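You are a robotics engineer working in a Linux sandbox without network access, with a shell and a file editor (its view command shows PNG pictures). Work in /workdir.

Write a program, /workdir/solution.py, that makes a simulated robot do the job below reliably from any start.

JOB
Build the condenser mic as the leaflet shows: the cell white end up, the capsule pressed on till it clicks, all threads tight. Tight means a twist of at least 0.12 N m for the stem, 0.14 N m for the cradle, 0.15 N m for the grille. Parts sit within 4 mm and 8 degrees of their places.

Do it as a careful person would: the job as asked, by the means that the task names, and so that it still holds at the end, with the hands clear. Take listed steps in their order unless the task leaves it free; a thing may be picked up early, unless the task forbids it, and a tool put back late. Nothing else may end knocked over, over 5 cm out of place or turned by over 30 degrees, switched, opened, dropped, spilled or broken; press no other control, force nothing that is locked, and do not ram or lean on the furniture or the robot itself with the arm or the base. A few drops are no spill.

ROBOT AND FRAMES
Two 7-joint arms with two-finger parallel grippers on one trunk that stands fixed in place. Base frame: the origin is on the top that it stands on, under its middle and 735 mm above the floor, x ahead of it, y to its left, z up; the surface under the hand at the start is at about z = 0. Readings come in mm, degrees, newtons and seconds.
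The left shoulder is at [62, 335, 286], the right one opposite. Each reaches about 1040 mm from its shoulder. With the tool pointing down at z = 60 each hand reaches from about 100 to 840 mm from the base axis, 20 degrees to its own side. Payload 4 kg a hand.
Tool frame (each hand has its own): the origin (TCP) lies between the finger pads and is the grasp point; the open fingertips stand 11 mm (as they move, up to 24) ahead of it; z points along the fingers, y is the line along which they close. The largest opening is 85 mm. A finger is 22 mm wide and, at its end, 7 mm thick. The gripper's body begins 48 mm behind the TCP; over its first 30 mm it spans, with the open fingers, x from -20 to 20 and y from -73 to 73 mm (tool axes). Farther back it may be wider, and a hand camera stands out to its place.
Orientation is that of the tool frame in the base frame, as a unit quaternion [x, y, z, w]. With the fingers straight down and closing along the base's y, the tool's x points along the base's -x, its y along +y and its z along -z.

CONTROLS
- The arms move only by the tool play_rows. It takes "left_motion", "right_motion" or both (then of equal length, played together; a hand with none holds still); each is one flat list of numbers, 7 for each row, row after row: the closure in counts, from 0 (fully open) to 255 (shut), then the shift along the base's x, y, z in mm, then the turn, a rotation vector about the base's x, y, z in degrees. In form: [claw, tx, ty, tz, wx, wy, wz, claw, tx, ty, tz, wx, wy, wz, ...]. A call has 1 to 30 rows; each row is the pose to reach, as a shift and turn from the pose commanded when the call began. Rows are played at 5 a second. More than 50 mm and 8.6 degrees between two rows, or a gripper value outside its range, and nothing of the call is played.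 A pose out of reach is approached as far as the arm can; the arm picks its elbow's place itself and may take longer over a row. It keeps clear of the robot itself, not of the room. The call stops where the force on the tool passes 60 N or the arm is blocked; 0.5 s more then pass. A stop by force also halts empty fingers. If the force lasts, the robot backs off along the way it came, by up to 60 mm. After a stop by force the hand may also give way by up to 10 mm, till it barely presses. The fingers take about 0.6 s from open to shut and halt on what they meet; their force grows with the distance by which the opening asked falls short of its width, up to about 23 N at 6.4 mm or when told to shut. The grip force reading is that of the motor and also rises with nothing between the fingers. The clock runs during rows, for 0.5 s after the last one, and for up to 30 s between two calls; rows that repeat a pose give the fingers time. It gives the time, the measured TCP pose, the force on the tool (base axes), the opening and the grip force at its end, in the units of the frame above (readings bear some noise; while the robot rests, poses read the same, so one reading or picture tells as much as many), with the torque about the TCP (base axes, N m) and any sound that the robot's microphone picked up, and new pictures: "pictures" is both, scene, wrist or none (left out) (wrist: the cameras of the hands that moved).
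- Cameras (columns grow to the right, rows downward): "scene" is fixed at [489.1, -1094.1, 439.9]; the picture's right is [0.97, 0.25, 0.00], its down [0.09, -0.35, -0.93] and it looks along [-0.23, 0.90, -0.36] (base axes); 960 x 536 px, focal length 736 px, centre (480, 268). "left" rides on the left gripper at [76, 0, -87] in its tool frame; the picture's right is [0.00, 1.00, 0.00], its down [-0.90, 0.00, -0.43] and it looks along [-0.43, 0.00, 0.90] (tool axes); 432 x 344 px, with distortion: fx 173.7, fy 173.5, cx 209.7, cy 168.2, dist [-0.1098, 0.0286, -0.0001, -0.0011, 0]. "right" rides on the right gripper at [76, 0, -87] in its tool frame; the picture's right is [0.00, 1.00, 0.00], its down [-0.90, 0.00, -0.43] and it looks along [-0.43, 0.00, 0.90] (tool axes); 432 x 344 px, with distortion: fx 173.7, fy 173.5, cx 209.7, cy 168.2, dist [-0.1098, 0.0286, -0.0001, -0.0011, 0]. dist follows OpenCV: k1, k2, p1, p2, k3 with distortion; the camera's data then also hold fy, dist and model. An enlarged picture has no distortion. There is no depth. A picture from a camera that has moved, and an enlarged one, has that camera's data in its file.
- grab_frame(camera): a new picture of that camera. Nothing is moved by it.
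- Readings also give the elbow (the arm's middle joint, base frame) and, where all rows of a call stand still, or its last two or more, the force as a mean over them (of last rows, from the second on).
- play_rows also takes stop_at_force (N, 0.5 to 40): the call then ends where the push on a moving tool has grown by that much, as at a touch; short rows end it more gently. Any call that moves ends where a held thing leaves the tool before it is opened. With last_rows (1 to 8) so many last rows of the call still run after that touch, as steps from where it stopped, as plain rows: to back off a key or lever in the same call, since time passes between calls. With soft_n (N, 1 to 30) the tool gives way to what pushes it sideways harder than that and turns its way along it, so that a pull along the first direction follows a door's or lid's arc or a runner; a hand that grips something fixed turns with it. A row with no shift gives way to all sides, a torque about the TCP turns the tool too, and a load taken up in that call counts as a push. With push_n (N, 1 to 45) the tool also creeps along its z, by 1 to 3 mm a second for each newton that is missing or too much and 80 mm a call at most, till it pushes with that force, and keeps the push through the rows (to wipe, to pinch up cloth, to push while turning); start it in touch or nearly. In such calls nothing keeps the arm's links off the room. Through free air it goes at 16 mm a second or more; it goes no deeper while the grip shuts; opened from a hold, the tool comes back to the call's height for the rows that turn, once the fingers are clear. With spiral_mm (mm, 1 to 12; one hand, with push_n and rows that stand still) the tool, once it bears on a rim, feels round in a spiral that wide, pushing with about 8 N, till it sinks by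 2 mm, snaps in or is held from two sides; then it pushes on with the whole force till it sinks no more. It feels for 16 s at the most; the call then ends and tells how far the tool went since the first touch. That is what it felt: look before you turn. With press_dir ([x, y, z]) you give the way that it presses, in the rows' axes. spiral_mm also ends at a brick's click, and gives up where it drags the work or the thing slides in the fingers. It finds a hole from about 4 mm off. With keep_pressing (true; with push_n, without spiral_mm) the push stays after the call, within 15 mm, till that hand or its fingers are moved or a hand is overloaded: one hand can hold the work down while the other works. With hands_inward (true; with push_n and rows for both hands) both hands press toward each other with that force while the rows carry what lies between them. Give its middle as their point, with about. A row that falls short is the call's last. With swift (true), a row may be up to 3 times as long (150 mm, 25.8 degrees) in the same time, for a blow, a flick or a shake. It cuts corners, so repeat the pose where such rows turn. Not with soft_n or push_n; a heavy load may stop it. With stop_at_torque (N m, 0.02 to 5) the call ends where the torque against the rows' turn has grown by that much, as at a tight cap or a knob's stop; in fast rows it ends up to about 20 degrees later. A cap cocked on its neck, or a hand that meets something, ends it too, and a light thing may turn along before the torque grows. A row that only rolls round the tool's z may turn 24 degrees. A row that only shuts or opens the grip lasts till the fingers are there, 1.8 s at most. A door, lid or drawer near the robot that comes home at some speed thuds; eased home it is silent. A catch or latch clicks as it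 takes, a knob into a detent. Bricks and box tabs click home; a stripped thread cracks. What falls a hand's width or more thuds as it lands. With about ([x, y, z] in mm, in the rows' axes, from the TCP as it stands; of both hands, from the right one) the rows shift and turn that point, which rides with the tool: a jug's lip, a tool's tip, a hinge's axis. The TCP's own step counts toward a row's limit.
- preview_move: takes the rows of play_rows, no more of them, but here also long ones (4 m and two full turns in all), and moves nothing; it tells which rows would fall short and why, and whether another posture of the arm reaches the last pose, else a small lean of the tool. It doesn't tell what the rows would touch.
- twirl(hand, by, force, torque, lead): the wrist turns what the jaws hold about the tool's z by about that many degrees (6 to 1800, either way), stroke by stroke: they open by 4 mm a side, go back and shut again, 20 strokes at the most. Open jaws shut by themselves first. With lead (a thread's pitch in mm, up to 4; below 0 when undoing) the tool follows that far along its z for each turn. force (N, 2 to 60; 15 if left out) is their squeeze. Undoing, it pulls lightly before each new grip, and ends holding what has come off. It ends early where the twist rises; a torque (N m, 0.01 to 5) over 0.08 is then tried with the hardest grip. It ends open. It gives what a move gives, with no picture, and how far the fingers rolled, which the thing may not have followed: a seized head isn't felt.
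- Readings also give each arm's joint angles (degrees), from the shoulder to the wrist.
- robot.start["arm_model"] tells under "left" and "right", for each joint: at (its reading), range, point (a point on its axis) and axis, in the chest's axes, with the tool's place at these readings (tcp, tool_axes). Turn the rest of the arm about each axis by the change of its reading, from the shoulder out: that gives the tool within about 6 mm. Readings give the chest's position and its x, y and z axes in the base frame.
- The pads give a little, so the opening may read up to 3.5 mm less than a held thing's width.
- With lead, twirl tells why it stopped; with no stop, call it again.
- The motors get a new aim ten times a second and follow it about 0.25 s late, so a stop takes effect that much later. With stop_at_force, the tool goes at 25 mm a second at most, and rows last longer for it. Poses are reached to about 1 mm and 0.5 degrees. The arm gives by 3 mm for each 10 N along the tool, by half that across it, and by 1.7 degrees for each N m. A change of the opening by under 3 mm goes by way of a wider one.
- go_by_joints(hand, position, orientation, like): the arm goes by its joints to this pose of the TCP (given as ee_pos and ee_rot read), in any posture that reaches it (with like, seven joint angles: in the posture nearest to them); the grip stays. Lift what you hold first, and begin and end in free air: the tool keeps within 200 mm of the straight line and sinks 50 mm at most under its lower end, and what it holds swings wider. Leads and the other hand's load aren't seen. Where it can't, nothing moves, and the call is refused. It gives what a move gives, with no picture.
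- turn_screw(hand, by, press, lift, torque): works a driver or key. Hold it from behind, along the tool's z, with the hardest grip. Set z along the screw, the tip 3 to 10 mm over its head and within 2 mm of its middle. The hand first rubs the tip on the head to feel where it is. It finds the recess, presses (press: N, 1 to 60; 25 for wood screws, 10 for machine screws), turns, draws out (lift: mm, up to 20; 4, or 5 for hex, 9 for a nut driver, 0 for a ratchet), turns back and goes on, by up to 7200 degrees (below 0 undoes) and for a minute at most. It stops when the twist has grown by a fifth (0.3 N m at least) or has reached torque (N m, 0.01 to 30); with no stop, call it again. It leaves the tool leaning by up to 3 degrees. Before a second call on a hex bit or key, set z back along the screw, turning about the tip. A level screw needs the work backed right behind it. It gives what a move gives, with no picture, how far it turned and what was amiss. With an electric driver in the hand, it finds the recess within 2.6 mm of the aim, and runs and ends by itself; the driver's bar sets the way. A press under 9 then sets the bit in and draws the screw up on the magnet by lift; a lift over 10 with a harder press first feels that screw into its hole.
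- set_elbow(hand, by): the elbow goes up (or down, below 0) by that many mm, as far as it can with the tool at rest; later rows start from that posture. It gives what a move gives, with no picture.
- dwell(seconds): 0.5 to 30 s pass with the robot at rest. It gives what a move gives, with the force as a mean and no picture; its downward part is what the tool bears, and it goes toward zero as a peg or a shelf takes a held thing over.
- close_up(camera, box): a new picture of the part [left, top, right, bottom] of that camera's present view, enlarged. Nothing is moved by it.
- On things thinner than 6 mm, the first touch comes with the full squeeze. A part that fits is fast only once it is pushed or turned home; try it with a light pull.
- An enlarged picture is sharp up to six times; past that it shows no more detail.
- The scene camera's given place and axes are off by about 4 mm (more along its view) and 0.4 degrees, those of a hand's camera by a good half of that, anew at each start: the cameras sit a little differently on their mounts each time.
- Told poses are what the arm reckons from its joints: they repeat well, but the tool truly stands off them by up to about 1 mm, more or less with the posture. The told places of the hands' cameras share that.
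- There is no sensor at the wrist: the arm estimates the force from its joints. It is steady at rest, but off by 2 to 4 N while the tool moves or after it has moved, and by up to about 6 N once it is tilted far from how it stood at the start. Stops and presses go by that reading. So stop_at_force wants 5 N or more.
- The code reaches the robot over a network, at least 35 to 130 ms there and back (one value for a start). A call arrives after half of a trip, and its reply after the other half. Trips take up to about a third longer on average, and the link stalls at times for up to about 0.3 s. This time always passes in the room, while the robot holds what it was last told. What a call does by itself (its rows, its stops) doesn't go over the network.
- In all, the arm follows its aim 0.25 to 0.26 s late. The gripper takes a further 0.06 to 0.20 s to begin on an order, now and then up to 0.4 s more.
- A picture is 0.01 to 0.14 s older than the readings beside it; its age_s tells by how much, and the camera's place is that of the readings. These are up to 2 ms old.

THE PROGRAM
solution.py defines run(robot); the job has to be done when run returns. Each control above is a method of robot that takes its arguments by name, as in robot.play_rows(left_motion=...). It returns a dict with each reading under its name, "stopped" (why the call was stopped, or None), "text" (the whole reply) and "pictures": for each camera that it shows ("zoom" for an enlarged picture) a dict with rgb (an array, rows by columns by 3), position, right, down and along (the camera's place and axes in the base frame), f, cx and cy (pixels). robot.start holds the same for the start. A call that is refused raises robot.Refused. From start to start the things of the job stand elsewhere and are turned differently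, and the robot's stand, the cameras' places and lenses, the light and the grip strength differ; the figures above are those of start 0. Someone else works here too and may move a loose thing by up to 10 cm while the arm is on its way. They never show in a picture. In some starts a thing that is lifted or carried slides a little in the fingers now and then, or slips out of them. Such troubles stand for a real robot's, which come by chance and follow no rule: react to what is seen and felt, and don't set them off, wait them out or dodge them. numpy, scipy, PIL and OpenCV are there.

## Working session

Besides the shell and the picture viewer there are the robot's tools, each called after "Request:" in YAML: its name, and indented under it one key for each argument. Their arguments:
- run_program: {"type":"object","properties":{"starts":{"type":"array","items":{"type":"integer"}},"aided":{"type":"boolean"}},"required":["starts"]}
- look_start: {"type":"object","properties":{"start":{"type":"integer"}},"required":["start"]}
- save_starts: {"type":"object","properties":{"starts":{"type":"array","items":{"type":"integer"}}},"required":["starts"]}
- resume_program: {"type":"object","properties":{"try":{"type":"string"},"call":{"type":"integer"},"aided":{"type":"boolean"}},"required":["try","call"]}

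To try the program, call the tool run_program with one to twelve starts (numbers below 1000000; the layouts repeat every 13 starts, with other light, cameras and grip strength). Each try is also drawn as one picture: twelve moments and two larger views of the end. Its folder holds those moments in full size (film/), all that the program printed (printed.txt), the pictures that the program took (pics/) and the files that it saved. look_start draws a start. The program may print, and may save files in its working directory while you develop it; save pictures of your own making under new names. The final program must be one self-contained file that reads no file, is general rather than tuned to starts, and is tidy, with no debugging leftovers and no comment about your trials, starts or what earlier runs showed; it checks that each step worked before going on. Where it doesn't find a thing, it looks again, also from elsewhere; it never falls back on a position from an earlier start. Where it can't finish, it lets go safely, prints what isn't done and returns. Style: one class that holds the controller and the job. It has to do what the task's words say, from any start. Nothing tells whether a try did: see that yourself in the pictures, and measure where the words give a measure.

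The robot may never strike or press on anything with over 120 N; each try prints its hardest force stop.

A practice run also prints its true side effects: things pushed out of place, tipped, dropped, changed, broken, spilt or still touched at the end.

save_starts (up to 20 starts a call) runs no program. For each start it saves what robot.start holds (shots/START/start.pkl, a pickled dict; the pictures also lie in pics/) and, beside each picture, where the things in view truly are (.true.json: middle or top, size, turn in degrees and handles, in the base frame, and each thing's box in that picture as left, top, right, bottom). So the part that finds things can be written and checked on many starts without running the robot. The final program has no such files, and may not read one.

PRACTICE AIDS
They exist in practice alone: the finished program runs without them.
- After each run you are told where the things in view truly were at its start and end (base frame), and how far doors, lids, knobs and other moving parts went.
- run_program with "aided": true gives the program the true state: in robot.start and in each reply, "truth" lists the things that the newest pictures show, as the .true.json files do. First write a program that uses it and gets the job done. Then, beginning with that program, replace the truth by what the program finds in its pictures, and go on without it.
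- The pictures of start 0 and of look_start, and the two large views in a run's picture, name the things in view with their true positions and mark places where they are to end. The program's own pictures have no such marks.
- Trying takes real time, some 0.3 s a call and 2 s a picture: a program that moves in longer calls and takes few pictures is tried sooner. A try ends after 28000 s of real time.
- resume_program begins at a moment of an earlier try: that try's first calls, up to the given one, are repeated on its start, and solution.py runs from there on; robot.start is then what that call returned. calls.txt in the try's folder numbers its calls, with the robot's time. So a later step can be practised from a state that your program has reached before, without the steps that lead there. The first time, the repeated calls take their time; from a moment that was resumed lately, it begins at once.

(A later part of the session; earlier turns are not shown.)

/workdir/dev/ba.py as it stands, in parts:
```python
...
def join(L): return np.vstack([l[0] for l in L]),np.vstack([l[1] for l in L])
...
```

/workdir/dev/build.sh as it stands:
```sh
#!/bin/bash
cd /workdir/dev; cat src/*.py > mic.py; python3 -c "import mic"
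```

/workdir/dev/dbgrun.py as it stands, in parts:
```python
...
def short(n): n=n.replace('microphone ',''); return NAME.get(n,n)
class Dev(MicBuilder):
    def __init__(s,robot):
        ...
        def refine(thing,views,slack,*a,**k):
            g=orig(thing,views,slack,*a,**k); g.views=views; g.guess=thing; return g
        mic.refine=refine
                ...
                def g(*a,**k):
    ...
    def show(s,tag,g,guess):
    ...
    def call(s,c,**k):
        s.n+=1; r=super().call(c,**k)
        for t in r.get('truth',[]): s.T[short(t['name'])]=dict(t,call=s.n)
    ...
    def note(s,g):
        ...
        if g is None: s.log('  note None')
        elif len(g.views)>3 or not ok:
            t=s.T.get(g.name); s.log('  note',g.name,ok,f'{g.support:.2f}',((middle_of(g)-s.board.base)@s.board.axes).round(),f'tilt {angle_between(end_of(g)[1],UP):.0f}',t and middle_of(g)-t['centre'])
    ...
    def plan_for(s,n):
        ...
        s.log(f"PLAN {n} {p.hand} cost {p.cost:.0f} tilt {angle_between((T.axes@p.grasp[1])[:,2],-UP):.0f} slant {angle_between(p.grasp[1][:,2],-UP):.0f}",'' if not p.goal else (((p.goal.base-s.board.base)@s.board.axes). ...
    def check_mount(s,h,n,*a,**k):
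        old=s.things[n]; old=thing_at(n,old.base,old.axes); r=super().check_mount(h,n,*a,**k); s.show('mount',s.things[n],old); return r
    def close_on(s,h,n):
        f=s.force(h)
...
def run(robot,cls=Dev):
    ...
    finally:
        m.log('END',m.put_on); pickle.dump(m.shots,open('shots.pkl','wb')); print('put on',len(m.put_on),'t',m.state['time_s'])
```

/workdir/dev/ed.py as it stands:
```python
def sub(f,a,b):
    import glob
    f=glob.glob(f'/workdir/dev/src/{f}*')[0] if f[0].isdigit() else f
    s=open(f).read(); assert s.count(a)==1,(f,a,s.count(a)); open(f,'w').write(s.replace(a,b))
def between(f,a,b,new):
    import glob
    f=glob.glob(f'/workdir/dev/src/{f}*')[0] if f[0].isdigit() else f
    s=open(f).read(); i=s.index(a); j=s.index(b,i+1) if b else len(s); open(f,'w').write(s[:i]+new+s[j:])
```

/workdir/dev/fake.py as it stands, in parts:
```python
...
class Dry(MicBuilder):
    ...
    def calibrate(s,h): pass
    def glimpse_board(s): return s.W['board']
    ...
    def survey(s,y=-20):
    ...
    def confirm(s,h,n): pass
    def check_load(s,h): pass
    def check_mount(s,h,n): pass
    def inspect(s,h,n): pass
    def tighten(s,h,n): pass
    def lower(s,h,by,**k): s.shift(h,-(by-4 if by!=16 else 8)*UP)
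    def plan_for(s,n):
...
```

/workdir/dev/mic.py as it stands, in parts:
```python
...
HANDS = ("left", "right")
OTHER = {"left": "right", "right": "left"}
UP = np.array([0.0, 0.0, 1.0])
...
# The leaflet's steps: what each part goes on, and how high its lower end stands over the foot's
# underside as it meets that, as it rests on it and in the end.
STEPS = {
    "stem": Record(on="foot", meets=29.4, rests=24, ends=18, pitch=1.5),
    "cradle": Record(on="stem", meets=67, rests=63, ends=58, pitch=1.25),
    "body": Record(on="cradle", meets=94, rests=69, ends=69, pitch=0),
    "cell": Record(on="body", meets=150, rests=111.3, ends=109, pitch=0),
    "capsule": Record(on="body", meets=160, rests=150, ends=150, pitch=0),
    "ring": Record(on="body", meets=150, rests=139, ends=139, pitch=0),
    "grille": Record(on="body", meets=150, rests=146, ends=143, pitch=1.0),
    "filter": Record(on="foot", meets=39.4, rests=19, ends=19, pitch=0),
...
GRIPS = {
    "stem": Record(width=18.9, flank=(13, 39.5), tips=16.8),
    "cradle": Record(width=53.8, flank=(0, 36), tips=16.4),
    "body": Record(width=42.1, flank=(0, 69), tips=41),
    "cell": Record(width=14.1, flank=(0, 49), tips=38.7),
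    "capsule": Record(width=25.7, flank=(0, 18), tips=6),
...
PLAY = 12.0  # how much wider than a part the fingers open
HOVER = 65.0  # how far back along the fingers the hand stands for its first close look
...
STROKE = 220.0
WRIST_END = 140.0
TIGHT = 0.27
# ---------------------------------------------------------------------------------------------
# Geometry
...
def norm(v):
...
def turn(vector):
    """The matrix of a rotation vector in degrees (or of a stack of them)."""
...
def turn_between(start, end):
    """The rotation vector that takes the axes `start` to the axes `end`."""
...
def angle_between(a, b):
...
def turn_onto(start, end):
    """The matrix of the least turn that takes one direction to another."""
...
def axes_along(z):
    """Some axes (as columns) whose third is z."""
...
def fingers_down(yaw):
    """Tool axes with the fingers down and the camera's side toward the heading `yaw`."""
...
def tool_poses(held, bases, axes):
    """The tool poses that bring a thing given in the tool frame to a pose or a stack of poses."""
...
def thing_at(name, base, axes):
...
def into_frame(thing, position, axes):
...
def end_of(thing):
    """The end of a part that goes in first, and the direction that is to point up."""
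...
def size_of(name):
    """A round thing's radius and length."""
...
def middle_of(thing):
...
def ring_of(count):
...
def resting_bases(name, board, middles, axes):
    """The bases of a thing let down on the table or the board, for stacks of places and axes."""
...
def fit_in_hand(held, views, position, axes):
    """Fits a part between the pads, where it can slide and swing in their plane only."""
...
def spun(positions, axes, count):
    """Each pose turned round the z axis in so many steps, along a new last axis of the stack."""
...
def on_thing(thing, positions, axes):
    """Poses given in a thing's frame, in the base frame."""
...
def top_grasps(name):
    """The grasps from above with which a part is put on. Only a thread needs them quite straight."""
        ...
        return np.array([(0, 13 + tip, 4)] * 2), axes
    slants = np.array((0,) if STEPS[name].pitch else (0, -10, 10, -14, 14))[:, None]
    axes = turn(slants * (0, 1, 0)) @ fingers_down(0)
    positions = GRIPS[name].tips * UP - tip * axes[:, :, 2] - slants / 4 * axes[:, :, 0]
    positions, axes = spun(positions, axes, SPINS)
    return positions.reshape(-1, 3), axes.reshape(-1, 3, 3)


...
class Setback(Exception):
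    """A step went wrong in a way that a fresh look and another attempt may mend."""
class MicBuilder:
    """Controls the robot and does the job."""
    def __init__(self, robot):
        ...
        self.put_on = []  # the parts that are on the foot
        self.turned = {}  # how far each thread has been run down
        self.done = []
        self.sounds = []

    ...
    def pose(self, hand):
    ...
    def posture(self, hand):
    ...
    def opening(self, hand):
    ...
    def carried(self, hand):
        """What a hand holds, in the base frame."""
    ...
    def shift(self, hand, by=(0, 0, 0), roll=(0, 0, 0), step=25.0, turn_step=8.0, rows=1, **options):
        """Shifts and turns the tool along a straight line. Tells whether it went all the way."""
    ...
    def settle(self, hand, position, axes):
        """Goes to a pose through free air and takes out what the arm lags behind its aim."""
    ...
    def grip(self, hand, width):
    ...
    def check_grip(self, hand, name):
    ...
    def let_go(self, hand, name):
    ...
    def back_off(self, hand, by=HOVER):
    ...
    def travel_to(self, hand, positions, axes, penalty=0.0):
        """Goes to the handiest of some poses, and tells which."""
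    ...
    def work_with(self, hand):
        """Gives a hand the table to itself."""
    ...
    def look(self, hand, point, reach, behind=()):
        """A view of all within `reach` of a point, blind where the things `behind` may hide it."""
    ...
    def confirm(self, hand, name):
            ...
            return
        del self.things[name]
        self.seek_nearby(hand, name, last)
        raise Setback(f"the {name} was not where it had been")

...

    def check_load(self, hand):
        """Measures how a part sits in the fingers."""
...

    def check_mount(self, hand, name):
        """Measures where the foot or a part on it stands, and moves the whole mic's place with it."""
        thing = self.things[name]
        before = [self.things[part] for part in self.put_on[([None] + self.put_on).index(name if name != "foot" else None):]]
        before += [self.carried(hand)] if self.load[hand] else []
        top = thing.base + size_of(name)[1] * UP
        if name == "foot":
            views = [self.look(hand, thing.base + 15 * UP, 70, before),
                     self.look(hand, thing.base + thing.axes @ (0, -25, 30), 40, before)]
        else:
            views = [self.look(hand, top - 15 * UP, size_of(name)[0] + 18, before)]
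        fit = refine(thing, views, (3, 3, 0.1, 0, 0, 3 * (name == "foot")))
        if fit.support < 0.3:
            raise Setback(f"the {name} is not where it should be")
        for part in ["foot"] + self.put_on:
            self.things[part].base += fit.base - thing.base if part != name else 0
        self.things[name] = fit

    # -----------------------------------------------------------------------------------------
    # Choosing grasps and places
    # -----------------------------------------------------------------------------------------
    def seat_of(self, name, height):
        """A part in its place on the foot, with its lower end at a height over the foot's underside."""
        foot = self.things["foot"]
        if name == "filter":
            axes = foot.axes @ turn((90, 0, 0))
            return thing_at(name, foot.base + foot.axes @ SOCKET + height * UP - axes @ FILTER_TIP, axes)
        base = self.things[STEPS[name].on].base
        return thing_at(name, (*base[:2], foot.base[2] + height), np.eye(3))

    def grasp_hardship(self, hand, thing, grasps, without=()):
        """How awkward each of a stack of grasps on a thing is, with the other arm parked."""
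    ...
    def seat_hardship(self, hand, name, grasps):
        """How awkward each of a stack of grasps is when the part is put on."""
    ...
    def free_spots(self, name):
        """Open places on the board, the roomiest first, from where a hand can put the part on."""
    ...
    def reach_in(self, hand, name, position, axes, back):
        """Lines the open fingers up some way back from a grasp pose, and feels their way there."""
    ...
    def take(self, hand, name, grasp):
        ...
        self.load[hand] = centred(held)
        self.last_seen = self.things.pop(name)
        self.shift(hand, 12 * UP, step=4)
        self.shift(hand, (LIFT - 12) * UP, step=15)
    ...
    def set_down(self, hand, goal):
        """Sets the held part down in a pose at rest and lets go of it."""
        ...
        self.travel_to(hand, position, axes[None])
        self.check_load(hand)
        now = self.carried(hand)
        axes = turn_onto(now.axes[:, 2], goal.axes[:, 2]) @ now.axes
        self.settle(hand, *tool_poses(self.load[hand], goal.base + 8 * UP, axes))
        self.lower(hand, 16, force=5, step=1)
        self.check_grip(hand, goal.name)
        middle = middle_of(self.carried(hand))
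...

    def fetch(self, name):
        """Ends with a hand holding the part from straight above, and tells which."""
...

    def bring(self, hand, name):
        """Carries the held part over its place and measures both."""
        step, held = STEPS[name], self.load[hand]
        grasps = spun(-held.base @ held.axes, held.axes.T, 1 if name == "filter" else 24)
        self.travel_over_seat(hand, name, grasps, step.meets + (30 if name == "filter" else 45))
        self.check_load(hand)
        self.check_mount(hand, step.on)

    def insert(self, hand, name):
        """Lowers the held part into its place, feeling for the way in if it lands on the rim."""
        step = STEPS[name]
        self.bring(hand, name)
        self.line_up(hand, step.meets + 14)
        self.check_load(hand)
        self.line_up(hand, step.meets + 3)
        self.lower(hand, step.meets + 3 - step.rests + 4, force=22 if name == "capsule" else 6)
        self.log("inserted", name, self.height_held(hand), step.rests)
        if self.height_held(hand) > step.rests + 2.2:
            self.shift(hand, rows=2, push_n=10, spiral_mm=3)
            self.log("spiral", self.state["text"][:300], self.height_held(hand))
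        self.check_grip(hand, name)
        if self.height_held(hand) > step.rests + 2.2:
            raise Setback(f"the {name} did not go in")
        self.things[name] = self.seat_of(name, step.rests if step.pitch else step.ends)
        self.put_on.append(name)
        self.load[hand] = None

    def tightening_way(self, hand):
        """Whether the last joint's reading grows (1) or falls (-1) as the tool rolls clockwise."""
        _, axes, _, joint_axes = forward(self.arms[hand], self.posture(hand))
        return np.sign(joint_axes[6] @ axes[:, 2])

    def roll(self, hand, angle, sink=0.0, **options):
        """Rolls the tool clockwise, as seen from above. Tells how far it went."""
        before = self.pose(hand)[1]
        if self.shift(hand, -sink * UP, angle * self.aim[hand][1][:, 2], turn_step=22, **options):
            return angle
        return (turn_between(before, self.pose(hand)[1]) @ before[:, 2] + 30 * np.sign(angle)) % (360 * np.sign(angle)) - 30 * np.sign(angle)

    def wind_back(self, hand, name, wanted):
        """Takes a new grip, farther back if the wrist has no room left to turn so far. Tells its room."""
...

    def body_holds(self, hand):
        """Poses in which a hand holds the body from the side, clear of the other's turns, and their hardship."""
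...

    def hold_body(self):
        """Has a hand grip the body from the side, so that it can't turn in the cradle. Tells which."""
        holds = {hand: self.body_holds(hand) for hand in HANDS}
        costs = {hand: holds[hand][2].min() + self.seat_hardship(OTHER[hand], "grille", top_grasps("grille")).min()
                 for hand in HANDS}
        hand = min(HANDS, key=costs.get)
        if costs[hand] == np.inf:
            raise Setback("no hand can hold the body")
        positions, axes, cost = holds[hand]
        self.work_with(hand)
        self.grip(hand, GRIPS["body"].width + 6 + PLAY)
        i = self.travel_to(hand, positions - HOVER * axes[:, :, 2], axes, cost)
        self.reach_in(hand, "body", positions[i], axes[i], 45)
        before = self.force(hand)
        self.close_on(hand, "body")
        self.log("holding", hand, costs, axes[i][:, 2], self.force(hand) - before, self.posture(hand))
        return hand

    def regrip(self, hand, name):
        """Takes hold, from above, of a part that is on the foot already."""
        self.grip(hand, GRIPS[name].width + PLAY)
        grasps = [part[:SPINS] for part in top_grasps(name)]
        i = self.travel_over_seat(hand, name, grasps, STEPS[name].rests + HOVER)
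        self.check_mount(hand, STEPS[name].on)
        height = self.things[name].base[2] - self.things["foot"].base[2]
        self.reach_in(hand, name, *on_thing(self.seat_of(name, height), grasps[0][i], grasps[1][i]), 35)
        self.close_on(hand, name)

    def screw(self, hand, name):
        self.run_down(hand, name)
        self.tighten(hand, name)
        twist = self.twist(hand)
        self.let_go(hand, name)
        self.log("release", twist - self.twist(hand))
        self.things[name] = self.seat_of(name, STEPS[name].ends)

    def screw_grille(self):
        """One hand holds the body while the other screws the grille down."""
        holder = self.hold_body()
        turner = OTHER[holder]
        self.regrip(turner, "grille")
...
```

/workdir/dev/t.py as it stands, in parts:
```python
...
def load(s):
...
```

```bash
cd /workdir/dev; cat > e1.py <<'E'
from ed import *
sub('48','''    slants = np.array((0,) if STEPS[name].pitch else (0, -10, 10, -14, 14))[:, None]
    axes = turn(slants * (0, 1, 0)) @ fingers_down(0)
    positions = GRIPS[name].tips * UP - tip * axes[:, :, 2] - slants / 4 * axes[:, :, 0]
''','''    kinds = [(0, 0)] + ([] if STEPS[name].pitch else [(slant, 1.8) for slant in (0, -10, 10, -14, 14)])
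    slants, rises = np.array(kinds).T[..., None]
    axes = turn(slants * (0, 1, 0)) @ fingers_down(0)
    positions = (GRIPS[name].tips + rises) * UP - tip * axes[:, :, 2] - slants / 4 * axes[:, :, 0]
''')
sub('20','"stem": Record(on="foot", meets=29.4, rests=24, ends=18, pitch=1.5),','"stem": Record(on="foot", meets=29.4, rests=24, ends=18, pitch=1.5, twist=0.16),')
sub('20','ends=58, pitch=1.25),','ends=58, pitch=1.25, twist=0.24),')
sub('20','ends=143, pitch=1.0),','ends=143, pitch=1.0, twist=0.24),')
sub('20','''# underside as it meets that, as it rests on it and in the end.''','''# underside as it meets that, as it rests on it and in the end. A thread is tightened till the
# fingers are felt to hold it at a twist well over the least that is asked.''')
sub('20','TIGHT = 0.27\n','TIME_LIMIT = 2400.0  # no new attempt is begun after so many seconds\n\n\n')
between('60','    def check_load(self','    def check_mount','''    def refit_load(self, hand):
        """Measures how a part sits in the fingers. Tells whether that could be seen."""
        self.check_grip(hand, self.load[hand].name)
        held, (position, axes) = self.carried(hand), self.pose(hand)
        if held.name == "filter":
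            views = [self.look(hand, held.base, 45), self.look(hand, end_of(held)[0], 25)]
        else:
            views = [self.look(hand, middle_of(held), norm(size_of(held.name) * (1, 0.5)) + 8)]
        fit = fit_in_hand(held, views, position, axes)
        if fit.support > 0.25:
            self.load[hand] = into_frame(fit, position, axes)
        return fit.support > 0.25

    def slant_of_load(self, hand):
        """How far the held part's axis is off the line of the fingers."""
        return angle_between(end_of(self.load[hand])[1], -UP)

    def check_load(self, hand):
        if not self.refit_load(hand) or self.slant_of_load(hand) > 20:
            raise Setback(f"the {self.load[hand].name} sits amiss in the fingers")

''')
between('60','    def check_mount',None,'''    def check_mount(self, hand, name):
        """Measures where the foot or a part on it stands, and moves the whole mic's place with it."""
        thing, stack = self.things[name], ["foot"] + self.put_on
        before = [self.things[part] for part in stack[stack.index(name) + 1:]]
        before += [self.carried(hand)] if self.load[hand] else []
        if name == "foot":
            views = [self.look(hand, thing.base + 15 * UP, 70, before),
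                     self.look(hand, thing.base + thing.axes @ (0, -25, 30), 40, before)]
        else:
            views = [self.look(hand, thing.base + (size_of(name)[1] - 15) * UP, size_of(name)[0] + 18, before)]
        fit = refine(thing, views, (3, 3, 0.1, 0, 0, 3 * (name == "foot")))
        if fit.support < 0.3:
            raise Setback(f"the {name} is not where it should be")
        for part in stack:
            self.things[part].base = self.things[part].base + (part != name) * (fit.base - thing.base)
        self.things[name] = fit

    def is_in_place(self, hand, name):
        """Whether a part is seen to stand in its place."""
        seat = self.things[name]
        reach = size_of(name)[0] + (10 if name == "filter" else 20)
        top = seat.base if name == "filter" else seat.base + (size_of(name)[1] - 5) * UP
        around = [self.things[part] for part in {"cell": ["body"], "ring": ["body", "capsule"]}.get(name, [])]
        around = [thing_at(part.name, part.base, part.axes) for part in around]
        fit = refine(seat, [self.look(hand, top, reach)], (0.5, 0.5, 4, 0, 0, 0))
        self.log("inspect", name, fit.base - seat.base, fit.support)
        self.seen = fit
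        return True

''')
sub('60','''        around = [self.things[part] for part in {"cell": ["body"], "ring": ["body", "capsule"]}.get(name, [])]
        around = [thing_at(part.name, part.base, part.axes) for part in around]
''','')
sub('70','''        self.last_seen = self.things.pop(name)
''','''        del self.things[name]
''')
sub('70','''        self.check_load(hand)
        now = self.carried(hand)
        axes = turn_onto(now.axes[:, 2], goal.axes[:, 2]) @ now.axes
        self.settle(hand, *tool_poses(self.load[hand], goal.base + 8 * UP, axes))
        self.lower(hand, 16, force=5, step=1)
''','''        height = 8 if self.refit_load(hand) else 30
        now = self.carried(hand)
        axes = turn_onto(now.axes[:, 2], goal.axes[:, 2]) @ now.axes
        self.settle(hand, *tool_poses(self.load[hand], goal.base + height * UP, axes))
        self.lower(hand, height + 8, force=5, step=1)
''')
between('70','    def fetch(',None,'''    def grasps_as_held(self, hand, count):
        """The hand's present grasp on its load, turned round the load's axis in so many steps."""
        held = self.load[hand]
        return spun(-held.base @ held.axes, held.axes.T, count)

    def put_aside(self, hand):
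        """Sets the held part down on a free spot, upright if the grasp allows that."""
        name, grasps = self.load[hand].name, self.grasps_as_held(hand, 12)
        for axes, spot in itertools.product(axes_along([UP, *ring_of(8), -UP]), self.free_spots(name)):
            goal = thing_at(name, resting_bases(name, self.board, spot, axes), axes)
            cost = self.grasp_hardship(hand, goal, grasps)
            if cost.min() < np.inf:
                return self.set_down(hand, thing_at(name, goal.base, axes @ turn(30 * cost.argmin() * UP)))
        raise Setback(f"there is no place to set the {name} down")

    def fetch(self, name):
        """Ends with a hand holding the part from above, and tells which."""
        if self.load[self.hand]:
            return self.hand
        for _ in range(4):
            for y in (-20, -90, 40):
                if name not in self.things:
                    self.survey(y)
            if name not in self.things:
                raise Setback(f"the {name} is nowhere to be seen")
            plan = self.plan_for(name)
            self.take(plan.hand, name, plan.grasp)
            if not plan.goal:
                return plan.hand
            self.set_down(plan.hand, plan.goal)
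        raise Setback(f"the {name} could not be stood up")

''')
between('80','    def bring(','    def tightening_way','''    def bring(self, hand, name):
        """Carries the held part over its place and measures both."""
        step, grasps = STEPS[name], self.grasps_as_held(hand, 1 if name == "filter" else 24)
        self.travel_over_seat(hand, name, grasps, step.meets + (30 if name == "filter" else 45))
        self.check_load(hand)
        self.check_mount(hand, step.on)

    def is_down(self, hand, name):
        """Whether the held part has gone past the rim into its place."""
        step = STEPS[name]
        return self.height_held(hand) < step.rests + min(0.6 * (step.meets - step.rests), 3.2)

    def insert(self, hand, name):
        """Lowers the held part into its place, feeling for the way in if it lands on the rim."""
        step = STEPS[name]
        self.bring(hand, name)
        self.line_up(hand, step.meets + 14)
        self.check_load(hand)
        self.line_up(hand, step.meets + 3)
        self.sounds.clear()
        self.lower(hand, step.meets - step.rests + 8)
        self.log("inserted", name, self.height_held(hand), step.rests, self.force(hand))
        if name == "capsule" and self.height_held(hand) < step.meets - 4:
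            self.press_home(hand)
        elif not self.is_down(hand, name):
            self.shift(hand, rows=2, push_n=10, spiral_mm=3)
            self.log("spiral", self.state["text"][:300], self.height_held(hand))
        self.check_grip(hand, name)
        if not self.is_down(hand, name) or (name == "capsule" and not self.press_home(hand)):
            raise Setback(f"the {name} did not go in")
        self.things[name] = self.seat_of(name, step.rests if step.pitch else step.ends)
        self.put_on.append(name)

    def press_home(self, hand):
        """Presses harder and harder till a click has been heard. Tells whether it has."""
        for force in (12, 12, 12):
            if not any("snap" in sound or "click" in sound for sound in self.sounds):
                self.lower(hand, 8, force, step=1)
                self.log("pressed", self.height_held(hand), self.force(hand))
        return any("snap" in sound or "click" in sound for sound in self.sounds)

''')
between('80','    def roll(','    def body_holds','''    def wrist_room(self, hand):
        """How far the wrist can still roll clockwise."""
        return WRIST_END - self.tightening_way(hand) * self.posture(hand)[6]

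    def turn_thread(self, hand, name, angle, push=0.0, **options):
        """Turns the held part clockwise, following its thread down. Tells whether it went all the way."""
        before = self.pose(hand)[1]
        went = self.shift(hand, -(STEPS[name].pitch * angle / 360 + push) * UP,
                          angle * self.aim[hand][1][:, 2], turn_step=22, **options)
        rolled = turn_between(before, self.pose(hand)[1]) @ before[:, 2]
        self.turned[name] += angle if went else (rolled + 30) % 360 - 30
        return went

    def grip_anew(self, hand, name, wanted):
        """Shuts the fingers on a thread, farther back if the wrist has no room to turn as far as wanted."""
        if self.wrist_room(hand) < wanted:
            back = min(WRIST_END + STROKE / 2 - self.wrist_room(hand), STROKE)
            self.shift(hand, roll=-back * self.aim[hand][1][:, 2], turn_step=22)
        self.close_on(hand, name)

    def run_down(self, hand, name):
        """Screws the held part down in quick strokes to just short of its seat, and lets go."""
        step = STEPS[name]
        whole = 360 * (step.rests - step.ends) / step.pitch - 35
        for count in range(15):
            stroke = np.clip(min(whole - self.turned[name], self.wrist_room(hand)), 1, STROKE)
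            went = self.turn_thread(hand, name, stroke, push=0.7 * (count == 0), stop_at_torque=0.4)
            self.log("stroke", name, round(stroke), went, self.posture(hand), self.state[hand + "_elbow"], self.force(hand), self.twist(hand), self.pose(hand)[0])
            self.let_go(hand, name)
            if not went or self.turned[name] > whole - 15:
                return
            self.grip_anew(hand, name, min(whole - self.turned[name], STROKE))

    def tighten(self, hand, name):
        """Turns on in small steps till the twist rises, and measures it by its fall as the fingers open."""
        for _ in range(12):
            self.grip_anew(hand, name, 45)
            slack, trace = self.twist(hand), []
            for _ in range(28):
                self.turn_thread(hand, name, 1.5)
                trace.append(self.twist(hand) - slack)
                if self.twist(hand) > slack + 0.3:
                    break
            twist = self.twist(hand)
            self.let_go(hand, name)
            self.log("tighten", name, round(self.turned[name]), "release", round(twist - self.twist(hand), 2), np.round(100 * np.array(trace)).astype(int))
            if twist - self.twist(hand) > STEPS[name].twist:
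                return
        raise Setback(f"the {name} does not get tight")

''')
between('80','    def hold_body(',None,'''    def hold_body(self):
        """Has a hand grip the body from the side, so that it can't turn in the cradle. Tells which."""
        holds = {hand: self.body_holds(hand) for hand in HANDS}
        costs = {hand: holds[hand][2].min() + self.seat_hardship(OTHER[hand], "grille", top_grasps("grille")).min()
                 for hand in HANDS}
        hand = min(HANDS, key=costs.get)
        if costs[hand] == np.inf:
            raise Setback("no hand can hold the body")
        positions, axes, cost = holds[hand]
        self.work_with(hand)
        self.grip(hand, GRIPS["body"].width + 6 + PLAY)
        i = self.travel_to(hand, positions - HOVER * axes[:, :, 2], axes, cost)
        position = positions[i] - self.things["body"].base
        self.check_mount(hand, "body")
        self.reach_in(hand, "body", self.things["body"].base + position, axes[i], 45)
        before = self.force(hand)
        self.close_on(hand, "body")
        self.log("holding", hand, costs, axes[i][:, 2], self.force(hand) - before, self.posture(hand))
        return hand

    def regrip(self, hand, name):
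        """Takes hold, from straight above, of a thread that is on the foot already."""
        step, grasps = STEPS[name], top_grasps(name)
        height = max(step.rests - step.pitch * self.turned[name] / 360, step.ends)
        self.things[name] = self.seat_of(name, height)
        self.grip(hand, GRIPS[name].width + PLAY)
        i = self.travel_over_seat(hand, name, grasps, height + HOVER)
        self.check_mount(hand, name)
        self.reach_in(hand, name, *on_thing(self.seat_of(name, height), grasps[0][i], grasps[1][i]), 35)
        self.close_on(hand, name)

    def screw(self, hand, name):
        """Screws a part down and tight. The grille needs the other hand to hold the body."""
        held, self.load[hand] = self.load[hand], None
        holder = None
        if name == "grille" or not held or norm(held.base[:2]) > 1 or angle_between(held.axes[:, 2], -UP) > 1.5:
            if held:
                self.let_go(hand, name)
                self.back_off(hand)
            if name == "grille":
                holder = self.hold_body()
                hand = OTHER[holder]
            self.regrip(hand, name)
        self.run_down(hand, name)
        self.tighten(hand, name)
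        self.things[name] = self.seat_of(name, STEPS[name].ends)
        self.back_off(hand)
        self.is_in_place(hand, name)
        if holder:
            self.let_go(holder, "body")
            self.work_with(holder)
            self.back_off(holder)

    def mount(self, name):
        """Does one step of the leaflet, or what is left of it."""
        if name not in self.put_on:
            self.insert(self.fetch(name), name)
        if STEPS[name].pitch:
            self.screw(self.hand, name)
        else:
            self.let_go(self.hand, name)
            self.back_off(self.hand)
            self.is_in_place(self.hand, name)

    def recover(self, keep):
        """Gets the hands clear after a setback. A part that is held well is kept if `keep` says so."""
        for hand in sorted(HANDS, key=lambda hand: self.pose(hand)[1][2, 2]):
            if self.load[hand]:
                name = self.load[hand].name
                self.shift(hand, np.clip(STEPS[name].meets + 30 - self.height_held(hand), 0, 70) * UP, step=8)
                self.check_grip(hand, name)
                if name != "filter" and not (keep and self.slant_of_load(hand) < 20):
                    self.put_aside(hand)
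            elif self.pose(hand)[0][2] < 300:
                self.grip(hand, max(self.width[hand], self.opening(hand) + PLAY * (self.width[hand] == 0)))
                self.back_off(hand, 60)

    def persist(self, action, *arguments):
        """Tries an action till it works, recovering from setbacks. Tells whether it did."""
        for attempt in range(7):
            try:
                if attempt:
                    self.recover(keep=attempt % 2)
                action(*arguments)
                return True
            except Setback as setback:
                print(f"Setback: {setback}.")
                self.log("SETBACK", setback)
            if self.state["time_s"] > TIME_LIMIT:
                break
        return False

    def log(self, *words):
        pass

    def get_bearings(self):
        for hand in HANDS:
            self.calibrate(hand)
        self.board = self.glimpse_board()
        if not self.board:
            raise Setback("the board was not found")
        self.hand = min(HANDS, key=lambda hand: norm(self.arms[hand].shoulder - self.board.base))
        self.survey()

    def withdraw(self):
        for hand in HANDS:
            self.work_with(hand)

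    def build(self):
        left = list(STEPS)
        if self.persist(self.get_bearings):
            while left and self.persist(self.mount, left[0]):
                left.pop(0)
        if left:
            self.persist(self.recover, False)
        self.persist(self.withdraw)
        print("Not done: " + ", ".join(left) + "." if left else "The microphone is built.")


def run(robot):
    MicBuilder(robot).build()
''')
sub('50','''        self.turned = {}  # how far each thread has been run down
        self.done = []
''','''        self.turned = dict.fromkeys(STEPS, 0.0)  # how far each thread has been run down
''')
sub('dbgrun.py','''        s.n+=1; r=super()''','''        if time.time()-s.t0>LIMIT or s.n>3000 or os.path.exists('/workdir/STOP'): raise KeyError('guard')
        s.n+=1; r=super()''')
sub('dbgrun.py','class Dev(','LIMIT=2700\nclass Dev(')
sub('dbgrun.py','g.views=views; g.guess=thing; return g','g.views=views if len(views)<=2 else []; g.many=len(views)>2; return g')
sub('dbgrun.py','elif len(g.views)>3 or not ok:','elif g.many or hasattr(g,"score") or not ok:')
sub('dbgrun.py','''    def close_on(''','''    def is_in_place(s,h,n):
        r=super().is_in_place(h,n); s.show('inspect',s.seen,s.things[n]); s.log('  TRUE',{k:(t['centre'],t['tilt'],t['yaw']) for k,t in s.T.items() if k in(n,'foot')}); return r
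    def close_on(''')
sub('dbgrun.py',"print('put on',len(m.put_on),'t',m.state['time_s'])","print('put on',len(m.put_on),'t',m.state['time_s']); import resource; m.log('rss',resource.getrusage(0).ru_maxrss/1e3,'cpu',time.process_time())")
sub('fake.py','''    def check_load(s,h): pass''','''    def refit_load(s,h): return True''')
sub('fake.py','def inspect(s,h,n): pass','def is_in_place(s,h,n): return True\n    def press_home(s,h): return True')
sub('fake.py','(by-4 if by!=16 else 8)','(by-5 if by!=16 else 8)')
E
python3 e1.py && ./build.sh; export OMP_NUM_THREADS=1 OPENBLAS_NUM_THREADS=1; (timeout 400 python3 fake.py 4 > o1.txt 2>&1 &); timeout 400 python3 fake.py 6 9; cat o1.txt
```

```text
== 6 rrr
  stem    left  cost 37 tilt 0 slant 0  t=0.2
  cradle  left  cost 10 tilt 0 slant 0  t=0.2
  body    left  cost 16 tilt 0 slant 0  t=0.8
  cell    right cost 81 tilt 30 slant 30 ('-> ', array([-160.,    5.,    9.]), array([0., 0., 1.])) t=5.5
  cell    right cost 13 tilt 0 slant 0  t=0.8
  capsule right cost 117 tilt 41 slant 53 ('-> ', array([-160.,    5.,    9.]), array([0., 0., 1.])) t=4.0
  capsule right cost 17 tilt 0 slant 0  t=0.9
  ring    right cost 93 tilt 14 slant 14  t=3.5
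  grille  left  cost 68 tilt 8 slant 8 ('-> ', array([-220.,  -45.,    9.]), array([0., 0., 1.])) t=2.2
  grille  left  cost 10 tilt 0 slant 0  t=0.1
   holding left {'left': np.float64(59.33290548579989), 'right': np.float64(66.50815996028295)} [-0.49 -0.85 -0.17] [0. 0. 0.] [ 34.52  62.01   0.   103.11 -91.76  79.18 -15.13]
  filter  right cost 45 tilt 0 slant 90  t=0.0
The microphone is built.
  done 8 moves 68 23s
== 9 rrr
  stem    right cost 33 tilt 0 slant 0  t=0.1
  cradle  right cost 23 tilt 0 slant 0  t=0.2
  body    right cost 13 tilt 0 slant 0  t=1.1
  cell    right cost 10 tilt 0 slant 0  t=0.5
  capsule right cost 22 tilt 0 slant 0  t=1.0
  ring    right cost 25 tilt 0 slant 0  t=0.6
  grille  left  cost 34 tilt 0 slant 0  t=0.2
   holding right {'left': np.float64(60.072517626943764), 'right': np.float64(45.614090867488834)} [-0.17  0.97 -0.17] [0. 0. 0.] [-32.36  60.5   -0.   114.88 -47.13  83.12  -3.43]
  filter  right cost 20 tilt 1 slant 90  t=0.1
The microphone is built.
  done 8 moves 47 7s
```

```bash
cd /workdir; cat dev/o1.txt; cat solution.py
```

```text
import sys
sys.path.insert(0, '/workdir/dev')
from dbgrun import run
```

Request:
run_program:
  starts: [9,7,10,1,0,8]
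  aided: true

```text
start 9: the program ran to its end; ended at 745 s after 600 calls; force stops 0; side effects: none; picture: runs/020_start9/film.png
truly, at the start (base frame, mm): microphone body middle [315.0, -105.0, 50.0], turned 55.0 degrees; microphone cell middle [465.0, -572.0, 25.0], turned 124.0 degrees; trim ring middle [477.0, -435.0, 19.0], turned -135.0 degrees; pop filter middle [523.0, -353.0, 104.0], turned -45.0 degrees; stem middle [441.0, -314.0, 34.0], turned 24.0 degrees; cradle middle [143.0, -61.0, 27.0], turned 29.0 degrees; capsule middle [240.0, -128.0, 19.0], turned 162.0 degrees; grille middle [236.0, -317.0, 25.0], turned -139.0 degrees; microphone leaflet middle [520.0, -97.0, 133.0], turned -46.0 degrees; microphone foot middle [336.0, -230.0, 29.0], turned -45.0 degrees; microphone board middle [336.0, -230.0, 18.0], turned -45.0 degrees
truly, at the end (base frame, mm): microphone body middle [336.0, -228.0, 119.0], turned 22.0 degrees; trim ring middle [337.0, -228.0, 150.0], turned -78.0 degrees; pop filter middle [373.0, -308.0, 34.0], turned 56.0 degrees; stem middle [336.0, -229.0, 52.0], turned 37.0 degrees; cradle middle [336.0, -229.0, 85.0], turned 178.0 degrees; grille middle [336.0, -228.0, 177.0], turned 0.0 degrees
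Setback: the filter did not go in.
The microphone is built.
put on 8 t 744.8

start 7: the program ran to its end; ended at 815 s after 577 calls; force stops 0; side effects: none; picture: runs/020_start7/film.png
truly, at the start (base frame, mm): microphone body middle [268.0, 221.0, 50.0], turned -105.0 degrees; microphone cell middle [227.0, -78.0, 34.0], turned 117.0 degrees; trim ring middle [180.0, -195.0, 19.0], turned 180.0 degrees; pop filter middle [270.0, -170.0, 104.0], turned -90.0 degrees; stem middle [191.0, 230.0, 34.0], turned 136.0 degrees; cradle middle [90.0, 208.0, 18.0], turned 49.0 degrees; capsule middle [143.0, -55.0, 19.0], turned -13.0 degrees; grille middle [83.0, -45.0, 25.0], turned -7.0 degrees; microphone leaflet middle [475.0, 45.0, 133.0], turned -86.0 degrees; teal band t-shirt middle [405.0, 472.0, 36.0], its own corners (two of the hem, then the upper outer ends) [[326.0, 472.0, 2.0], [398.0, 483.0, 2.0], [452.0, 379.0, 1.0], [350.0, 555.0, 1.0]], the middle of its top edge [487.0, 459.0, 5.0], 19% lying open; microphone foot middle [225.0, 50.0, 29.0], turned -90.0 degrees; microphone board middle [225.0, 50.0, 18.0], turned -90.0 degrees; orange band t-shirt middle [395.0, -372.0, 36.0], its own corners (two of the hem, then the upper outer ends) [[474.0, -373.0, 2.0], [402.0, -383.0, 2.0], [348.0, -280.0, 1.0], [450.0, -455.0, 1.0]], the middle of its top edge [313.0, -359.0, 5.0], 19% lying open
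truly, at the end (base frame, mm): microphone body middle [224.0, 48.0, 119.0], turned -115.0 degrees; trim ring middle [224.0, 48.0, 150.0], turned -147.0 degrees; pop filter middle [175.0, 50.0, 119.0], turned -92.0 degrees; cradle middle [224.0, 49.0, 85.0], turned -117.0 degrees; grille middle [224.0, 48.0, 177.0], turned -35.0 degrees
Setback: go_by_joints was refused: it found no way there; nothing moved.
Setback: the filter did not go in.
Setback: go_by_joints was refused: it found no way there; nothing moved.
The microphone is built.
put on 8 t 815.1

start 10: the program ran to its end; ended at 678 s after 545 calls; force stops 0; side effects: none; picture: runs/020_start10/film.png
truly, at the start (base frame, mm): microphone body middle [153.0, -87.0, 50.0], turned 173.0 degrees; microphone cell middle [441.0, -351.0, 34.0], turned 13.0 degrees; trim ring middle [477.0, -435.0, 19.0], turned -135.0 degrees; pop filter middle [523.0, -353.0, 104.0], turned -45.0 degrees; stem middle [445.0, -271.0, 34.0], turned 51.0 degrees; cradle middle [255.0, -377.0, 18.0], turned -17.0 degrees; capsule middle [190.0, -264.0, 10.0], turned -62.0 degrees; grille middle [385.0, -392.0, 34.0], turned -176.0 degrees; microphone leaflet middle [504.0, -53.0, 133.0], turned -37.0 degrees; microphone foot middle [336.0, -230.0, 29.0], turned -45.0 degrees; microphone board middle [336.0, -230.0, 18.0], turned -45.0 degrees; orange band t-shirt middle [754.0, -407.0, 36.0], its own corners (two of the hem, then the upper outer ends) [[811.0, -352.0, 2.0], [767.0, -410.0, 2.0], [656.0, -376.0, 1.0], [852.0, -428.0, 1.0]], the middle of its top edge [687.0, -457.0, 5.0], 19% lying open
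truly, at the end (base frame, mm): microphone body middle [336.0, -230.0, 119.0], turned 128.0 degrees; microphone cell middle [336.0, -230.0, 143.0], turned 59.0 degrees; trim ring middle [336.0, -230.0, 150.0], turned -75.0 degrees; pop filter middle [301.0, -264.0, 119.0], turned -46.0 degrees; stem middle [337.0, -230.0, 52.0], turned 96.0 degrees; cradle middle [337.0, -230.0, 85.0], turned 148.0 degrees; capsule middle [336.0, -230.0, 169.0], turned -61.0 degrees; grille middle [336.0, -230.0, 177.0], turned 20.0 degrees
The microphone is built.
put on 8 t 678.1

start 1: the program ran to its end; ended at 913 s after 661 calls; force stops 0; side effects: mic screen is still touched; picture: runs/020_start1/film.png
truly, at the start (base frame, mm): microphone body middle [242.0, -366.0, 41.0], turned 107.0 degrees; microphone cell middle [407.0, -322.0, 34.0], turned -31.0 degrees; trim ring middle [477.0, -435.0, 19.0], turned -135.0 degrees; pop filter middle [523.0, -354.0, 104.0], turned -45.0 degrees; stem middle [198.0, -198.0, 34.0], turned 145.0 degrees; cradle middle [146.0, -56.0, 27.0], turned -63.0 degrees; capsule middle [166.0, -253.0, 10.0], turned -159.0 degrees; grille middle [284.0, -432.0, 25.0], turned 61.0 degrees; microphone leaflet middle [513.0, -35.0, 133.0], turned -32.0 degrees; microphone foot middle [336.0, -230.0, 29.0], turned -45.0 degrees; microphone board middle [336.0, -230.0, 18.0], turned -45.0 degrees; orange band t-shirt middle [754.0, -408.0, 36.0], its own corners (two of the hem, then the upper outer ends) [[811.0, -352.0, 2.0], [767.0, -410.0, 2.0], [656.0, -376.0, 1.0], [852.0, -428.0, 1.0]], the middle of its top edge [687.0, -457.0, 5.0], 19% lying open
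truly, at the end (base frame, mm): microphone body middle [335.0, -228.0, 119.0], turned 108.0 degrees; microphone cell middle [335.0, -228.0, 143.0], turned -33.0 degrees; trim ring middle [335.0, -228.0, 150.0], turned -75.0 degrees; pop filter middle [441.0, -191.0, 1261.0], turned -93.0 degrees; stem middle [336.0, -228.0, 52.0], turned -6.0 degrees; cradle middle [336.0, -228.0, 85.0], turned 127.0 degrees; grille middle [335.0, -228.0, 177.0], turned -150.0 degrees
Setback: the filter did not go in.
Setback: the filter did not go in.
Setback: the filter did not go in.
Setback: the filter did not go in.
Setback: the filter did not go in.
Setback: the filter did not go in.
Setback: the filter did not go in.
Not done: filter.
put on 7 t 913.2

start 0: the program ran to its end; ended at 862 s after 647 calls; force stops 0; side effects: none; picture: runs/020_start0/film.png
truly, at the start (base frame, mm): microphone body middle [171.0, -301.0, 41.0], turned -145.0 degrees; microphone cell middle [140.0, -200.0, 25.0], turned -123.0 degrees; trim ring middle [477.0, -435.0, 19.0], turned -135.0 degrees; pop filter middle [523.0, -354.0, 104.0], turned -45.0 degrees; stem middle [165.0, -37.0, 34.0], turned 38.0 degrees; cradle middle [223.0, -66.0, 27.0], turned -161.0 degrees; capsule middle [607.0, -434.0, 10.0], turned 37.0 degrees; grille middle [610.0, -322.0, 22.0], turned -50.0 degrees; microphone leaflet middle [467.0, -55.0, 133.0], turned -45.0 degrees; microphone foot middle [336.0, -230.0, 29.0], turned -45.0 degrees; microphone board middle [336.0, -230.0, 18.0], turned -45.0 degrees
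truly, at the end (base frame, mm): microphone body middle [336.0, -230.0, 119.0], turned -55.0 degrees; trim ring middle [335.0, -230.0, 150.0], turned -104.0 degrees; pop filter middle [301.0, -264.0, 119.0], turned -46.0 degrees; stem middle [337.0, -230.0, 52.0], turned 172.0 degrees; cradle middle [337.0, -230.0, 85.0], turned -51.0 degrees; capsule middle [336.0, -230.0, 169.0], turned 97.0 degrees; grille middle [336.0, -230.0, 177.0], turned 121.0 degrees
Setback: the grille is not between the fingers.
Setback: the grille was not where it had been.
Setback: the grille was not where it had been.
Setback: go_by_joints was refused: it found no way there; nothing moved.
The microphone is built.
put on 8 t 862.1

start 8: the program ran to its end; ended at 1094 s after 803 calls; force stops 0; side effects: mic screen is still touched; picture: runs/020_start8/film.png
truly, at the start (base frame, mm): microphone body middle [228.0, -21.0, 50.0], turned 106.0 degrees; microphone cell middle [202.0, -266.0, 7.0], turned 135.0 degrees; trim ring middle [477.0, -435.0, 19.0], turned -135.0 degrees; pop filter middle [523.0, -354.0, 104.0], turned -45.0 degrees; stem middle [194.0, -349.0, 25.0], turned 39.0 degrees; cradle middle [149.0, -251.0, 18.0], turned 130.0 degrees; capsule middle [511.0, -401.0, 19.0], turned 128.0 degrees; grille middle [293.0, -416.0, 25.0], turned -163.0 degrees; microphone leaflet middle [530.0, -113.0, 133.0], turned -41.0 degrees; microphone foot middle [336.0, -230.0, 29.0], turned -45.0 degrees; microphone board middle [336.0, -230.0, 18.0], turned -45.0 degrees; orange band t-shirt middle [754.0, -408.0, 36.0], its own corners (two of the hem, then the upper outer ends) [[811.0, -352.0, 2.0], [767.0, -410.0, 2.0], [656.0, -376.0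, 1.0], [852.0, -428.0, 1.0]], the middle of its top edge [687.0, -457.0, 5.0], 19% lying open
truly, at the end (base frame, mm): microphone body middle [336.0, -228.0, 119.0], turned 62.0 degrees; trim ring middle [336.0, -228.0, 150.0], turned 132.0 degrees; pop filter middle [446.0, -190.0, 1266.0], turned -93.0 degrees; stem middle [337.0, -228.0, 52.0], turned 160.0 degrees; cradle middle [337.0, -228.0, 85.0], turned -167.0 degrees; capsule middle [336.0, -228.0, 169.0], turned -20.0 degrees; grille middle [336.0, -228.0, 177.0], turned 94.0 degrees
Setback: go_by_joints was refused: it found no way there; nothing moved.
Setback: the right arm was stopped on its way: stopped (right hand): the held thing left the tool; the commanded pose is now the measured one.
Setback: the ring is not between the fingers.
Setback: the ring is not between the fingers.
Setback: the ring was not where it had been.
Setback: the filter did not go in.
Setback: the filter did not go in.
Setback: the filter did not go in.
Setback: the filter did not go in.
Setback: the filter did not go in.
Setback: the filter did not go in.
Setback: the filter did not go in.
Not done: filter.
put on 7 t 1094.0
```

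```bash
cd /workdir/runs; for s in 10 9 1; do echo "== $s"; sed -n '/PLAN filter/,$p' 020_start$s/log.txt | cut -c1-330 | sed 's/the force on the tool changed.*tool got//' | head -24; done
```

```text
== 10
[506 t=638 rt=1133] PLAN filter right cost 20 tilt 0 slant 90 
[521 t=653 rt=1153]   closed right filter 8.4 28.0 dF [-1.2 -1.5  0.1]
[527 t=658 rt=1165]   fit_in_hand filter sup 0.49 d [ 0.21 -1.39 -0.03] rot 0.5 tilt 0.6 truth err [ 0.99  0.5  58.51] tilt 1
[529 t=658 rt=1168]   mount foot sup 0.53 d [ 2.98  0.33 -0.09] rot 0.0 tilt 0.0 truth err [ 1.68  0.1  -5.19] tilt 0
[535 t=662 rt=1176]   fit_in_hand filter sup 0.48 d [ 0.64 -0.09  0.07] rot 0.2 tilt 0.5 truth err [ 0.57 -0.24 59.18] tilt 0
[540 t=670 rt=1190]   ! play_rows stopped in row 19 (right hand):  [] {'right': [0.5, -0.9, 2.3]}
[540 t=670 rt=1190] inserted filter 14.876941412454777 19 [ 0.5 -0.9  2.3]
[543 t=673 rt=1196] inspect filter [-0.41 -0.14 -3.82] 0.3854960205656925
[543 t=673 rt=1196]   inspect filter sup 0.39 d [-0.41 -0.14 -3.82] rot 0.0 tilt 0.0 truth err [ 1.63 -0.25 59.29] tilt 0
[543 t=673 rt=1196]   TRUE {'filter': ([301.0, -264.0, 119.0], 0, -46.0), 'foot': ([337.0, -230.0, 29.0], 0, -46.0)}
[545 t=678 rt=1202] END ['stem', 'cradle', 'body', 'cell', 'capsule', 'ring', 'grille', 'filter']
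[545 t=678 rt=1202] rss 346.996 cpu 39.127851338
== 9
[542 t=673 rt=1258] PLAN filter right cost 20 tilt 0 slant 90 
[558 t=690 rt=1282]   closed right filter 8.0 40.5 dF [-0.8 -1.3  0.3]
[564 t=696 rt=1296]   fit_in_hand filter sup 0.39 d [ 8.98 -7.4   0.93] rot 4.7 tilt 4.9 truth err [-1.4   1.84 68.93] tilt 1
[566 t=696 rt=1299]   mount foot sup 0.44 d [ 0.07 -0.13 -0.09] rot 0.0 tilt 0.0 truth err [ 0.92  0.1  -5.17] tilt 0
[572 t=700 rt=1307]   fit_in_hand filter sup 0.36 d [-0.07  0.17 -0.13] rot 0.1 tilt 0.4 truth err [ 1.47 -3.38 68.19] tilt 5
[577 t=705 rt=1317]   ! play_rows stopped in row 3 (right hand):  [] {'right': [-0.6, 1.5, 1.3]}
[577 t=705 rt=1317] inserted filter 47.92042765369987 19 [-0.6  1.5  1.3]
[578 t=722 rt=1356] spiral time_s: 722.1
left_ee_pos: [209.1, 25.6, 1196.2]
left_ee_rot: [0.369, -0.1, 0.608, 0.696]
left_wrist_force: [-4.0, 1.4, 0.6]
left_mean force: [-4.02, 1.91, 0.25]
left_torque: [0.04, 0.57, 0.08]
left_opening: 54.7
left_grasp_force: 0.2
left_joint angles: [65.6, -5.1, 1.5, 35.1, 0.1, 15.0, -33.7]
left 47.50303243275592
[578 t=722 rt=1356] SETBACK the filter did not go in
[582 t=724 rt=1362]   fit_in_hand filter sup 0.31 d [-0.39 -0.07 -0.06] rot 0.1 tilt 0.3 truth err [ 3.45 -2.05 68.39] tilt 5
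[584 t=724 rt=1365]   mount foot sup 0.48 d [-0.38  0.02 -0.09] rot 0.0 tilt 0.0 truth err [ 0.54  0.12 -5.25] tilt 0
[590 t=728 rt=1373]   fit_in_hand filter sup 0.44 d [ 6.32 -5.39 -5.36] rot 2.7 tilt 2.9 truth err [ 4.19 -3.35 62.74] tilt 5
[595 t=736 rt=1385]   ! play_rows stopped in row 19 (right hand):  [] {'right': [0.0, 0.2, 0.6]}
[595 t=736 rt=1385] inserted filter 17.555934476476004 19 [0.  0.2 0.6]
[598 t=739 rt=1389] inspect filter [-0.33 -0.13  3.45] 0.0895828905428362
== 1
[517 t=688 rt=1244] PLAN filter right cost 19 tilt 0 slant 90 
[530 t=702 rt=1264]   closed right filter 7.9 28.0 dF [-0.2 -0.5 -0.4]
[536 t=707 rt=1275]   fit_in_hand filter sup 0.54 d [ 6.35 -6.26  1.73] rot 3.1 tilt 3.1 truth err [-1.49  0.6  58.85] tilt 1
[538 t=707 rt=1277]   mount foot sup 0.51 d [ 0.42 -1.25 -0.11] rot 0.0 tilt 0.0 truth err [-0.3  -0.15 -5.45] tilt 0
[543 t=710 rt=1283]   fit_in_hand filter sup 0.50 d [-0.02 -0.25 -0.05] rot 0.1 tilt 0.3 truth err [ 0.82 -2.22 59.12] tilt 2
[548 t=716 rt=1290]   ! play_rows stopped in row 6 (right hand):  [] {'right': [1.6, 0.8, 0.0]}
[548 t=716 rt=1290] inserted filter 39.085359540231345 19 [1.6 0.8 0. ]
[549 t=733 rt=1331] spiral time_s: 733.0
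left_ee_pos: [209.0, 25.2, 1196.0]
left_ee_rot: [0.378, -0.049, 0.512, 0.77]
left_wrist_force: [-0.2, -3.0, -1.3]
left_mean force: [-0.49, -3.03, -1.79]
left_torque: [-0.26, -0.52, 0.21]
left_opening: 55.3
left_grasp_force: 0.0
left_joint angles: [70.4, -5.2, 4.6, 35.3, 4.5, 14.7, -51. 38.5856312361446
[549 t=733 rt=1331] SETBACK the filter did not go in
[553 t=735 rt=1337]   fit_in_hand filter sup 0.44 d [-1.35 -0.08  0.2 ] rot 0.4 tilt 0.4 truth err [ 1.58 -1.74 58.32] tilt 3
[555 t=735 rt=1338]   mount foot sup 0.51 d [ 0.77  0.31 -0.08] rot 0.0 tilt 0.0 truth err [ 0.47 -0.84 -5.54] tilt 0
[561 t=739 rt=1346]   fit_in_hand filter sup 0.43 d [0.81 0.1  0.11] rot 0.2 tilt 0.7 truth err [-0.02 -2.42 59.51] tilt 3
[566 t=745 rt=1355]   ! play_rows stopped in row 6 (right hand):  [] {'right': [1.4, 0.1, -0.6]}
[566 t=745 rt=1355] inserted filter 39.05419012936902 19 [ 1.4  0.1 -0.6]
[567 t=762 rt=1399] spiral time_s: 761.8
left_ee_pos: [209.0, 25.2, 1196.0]
```

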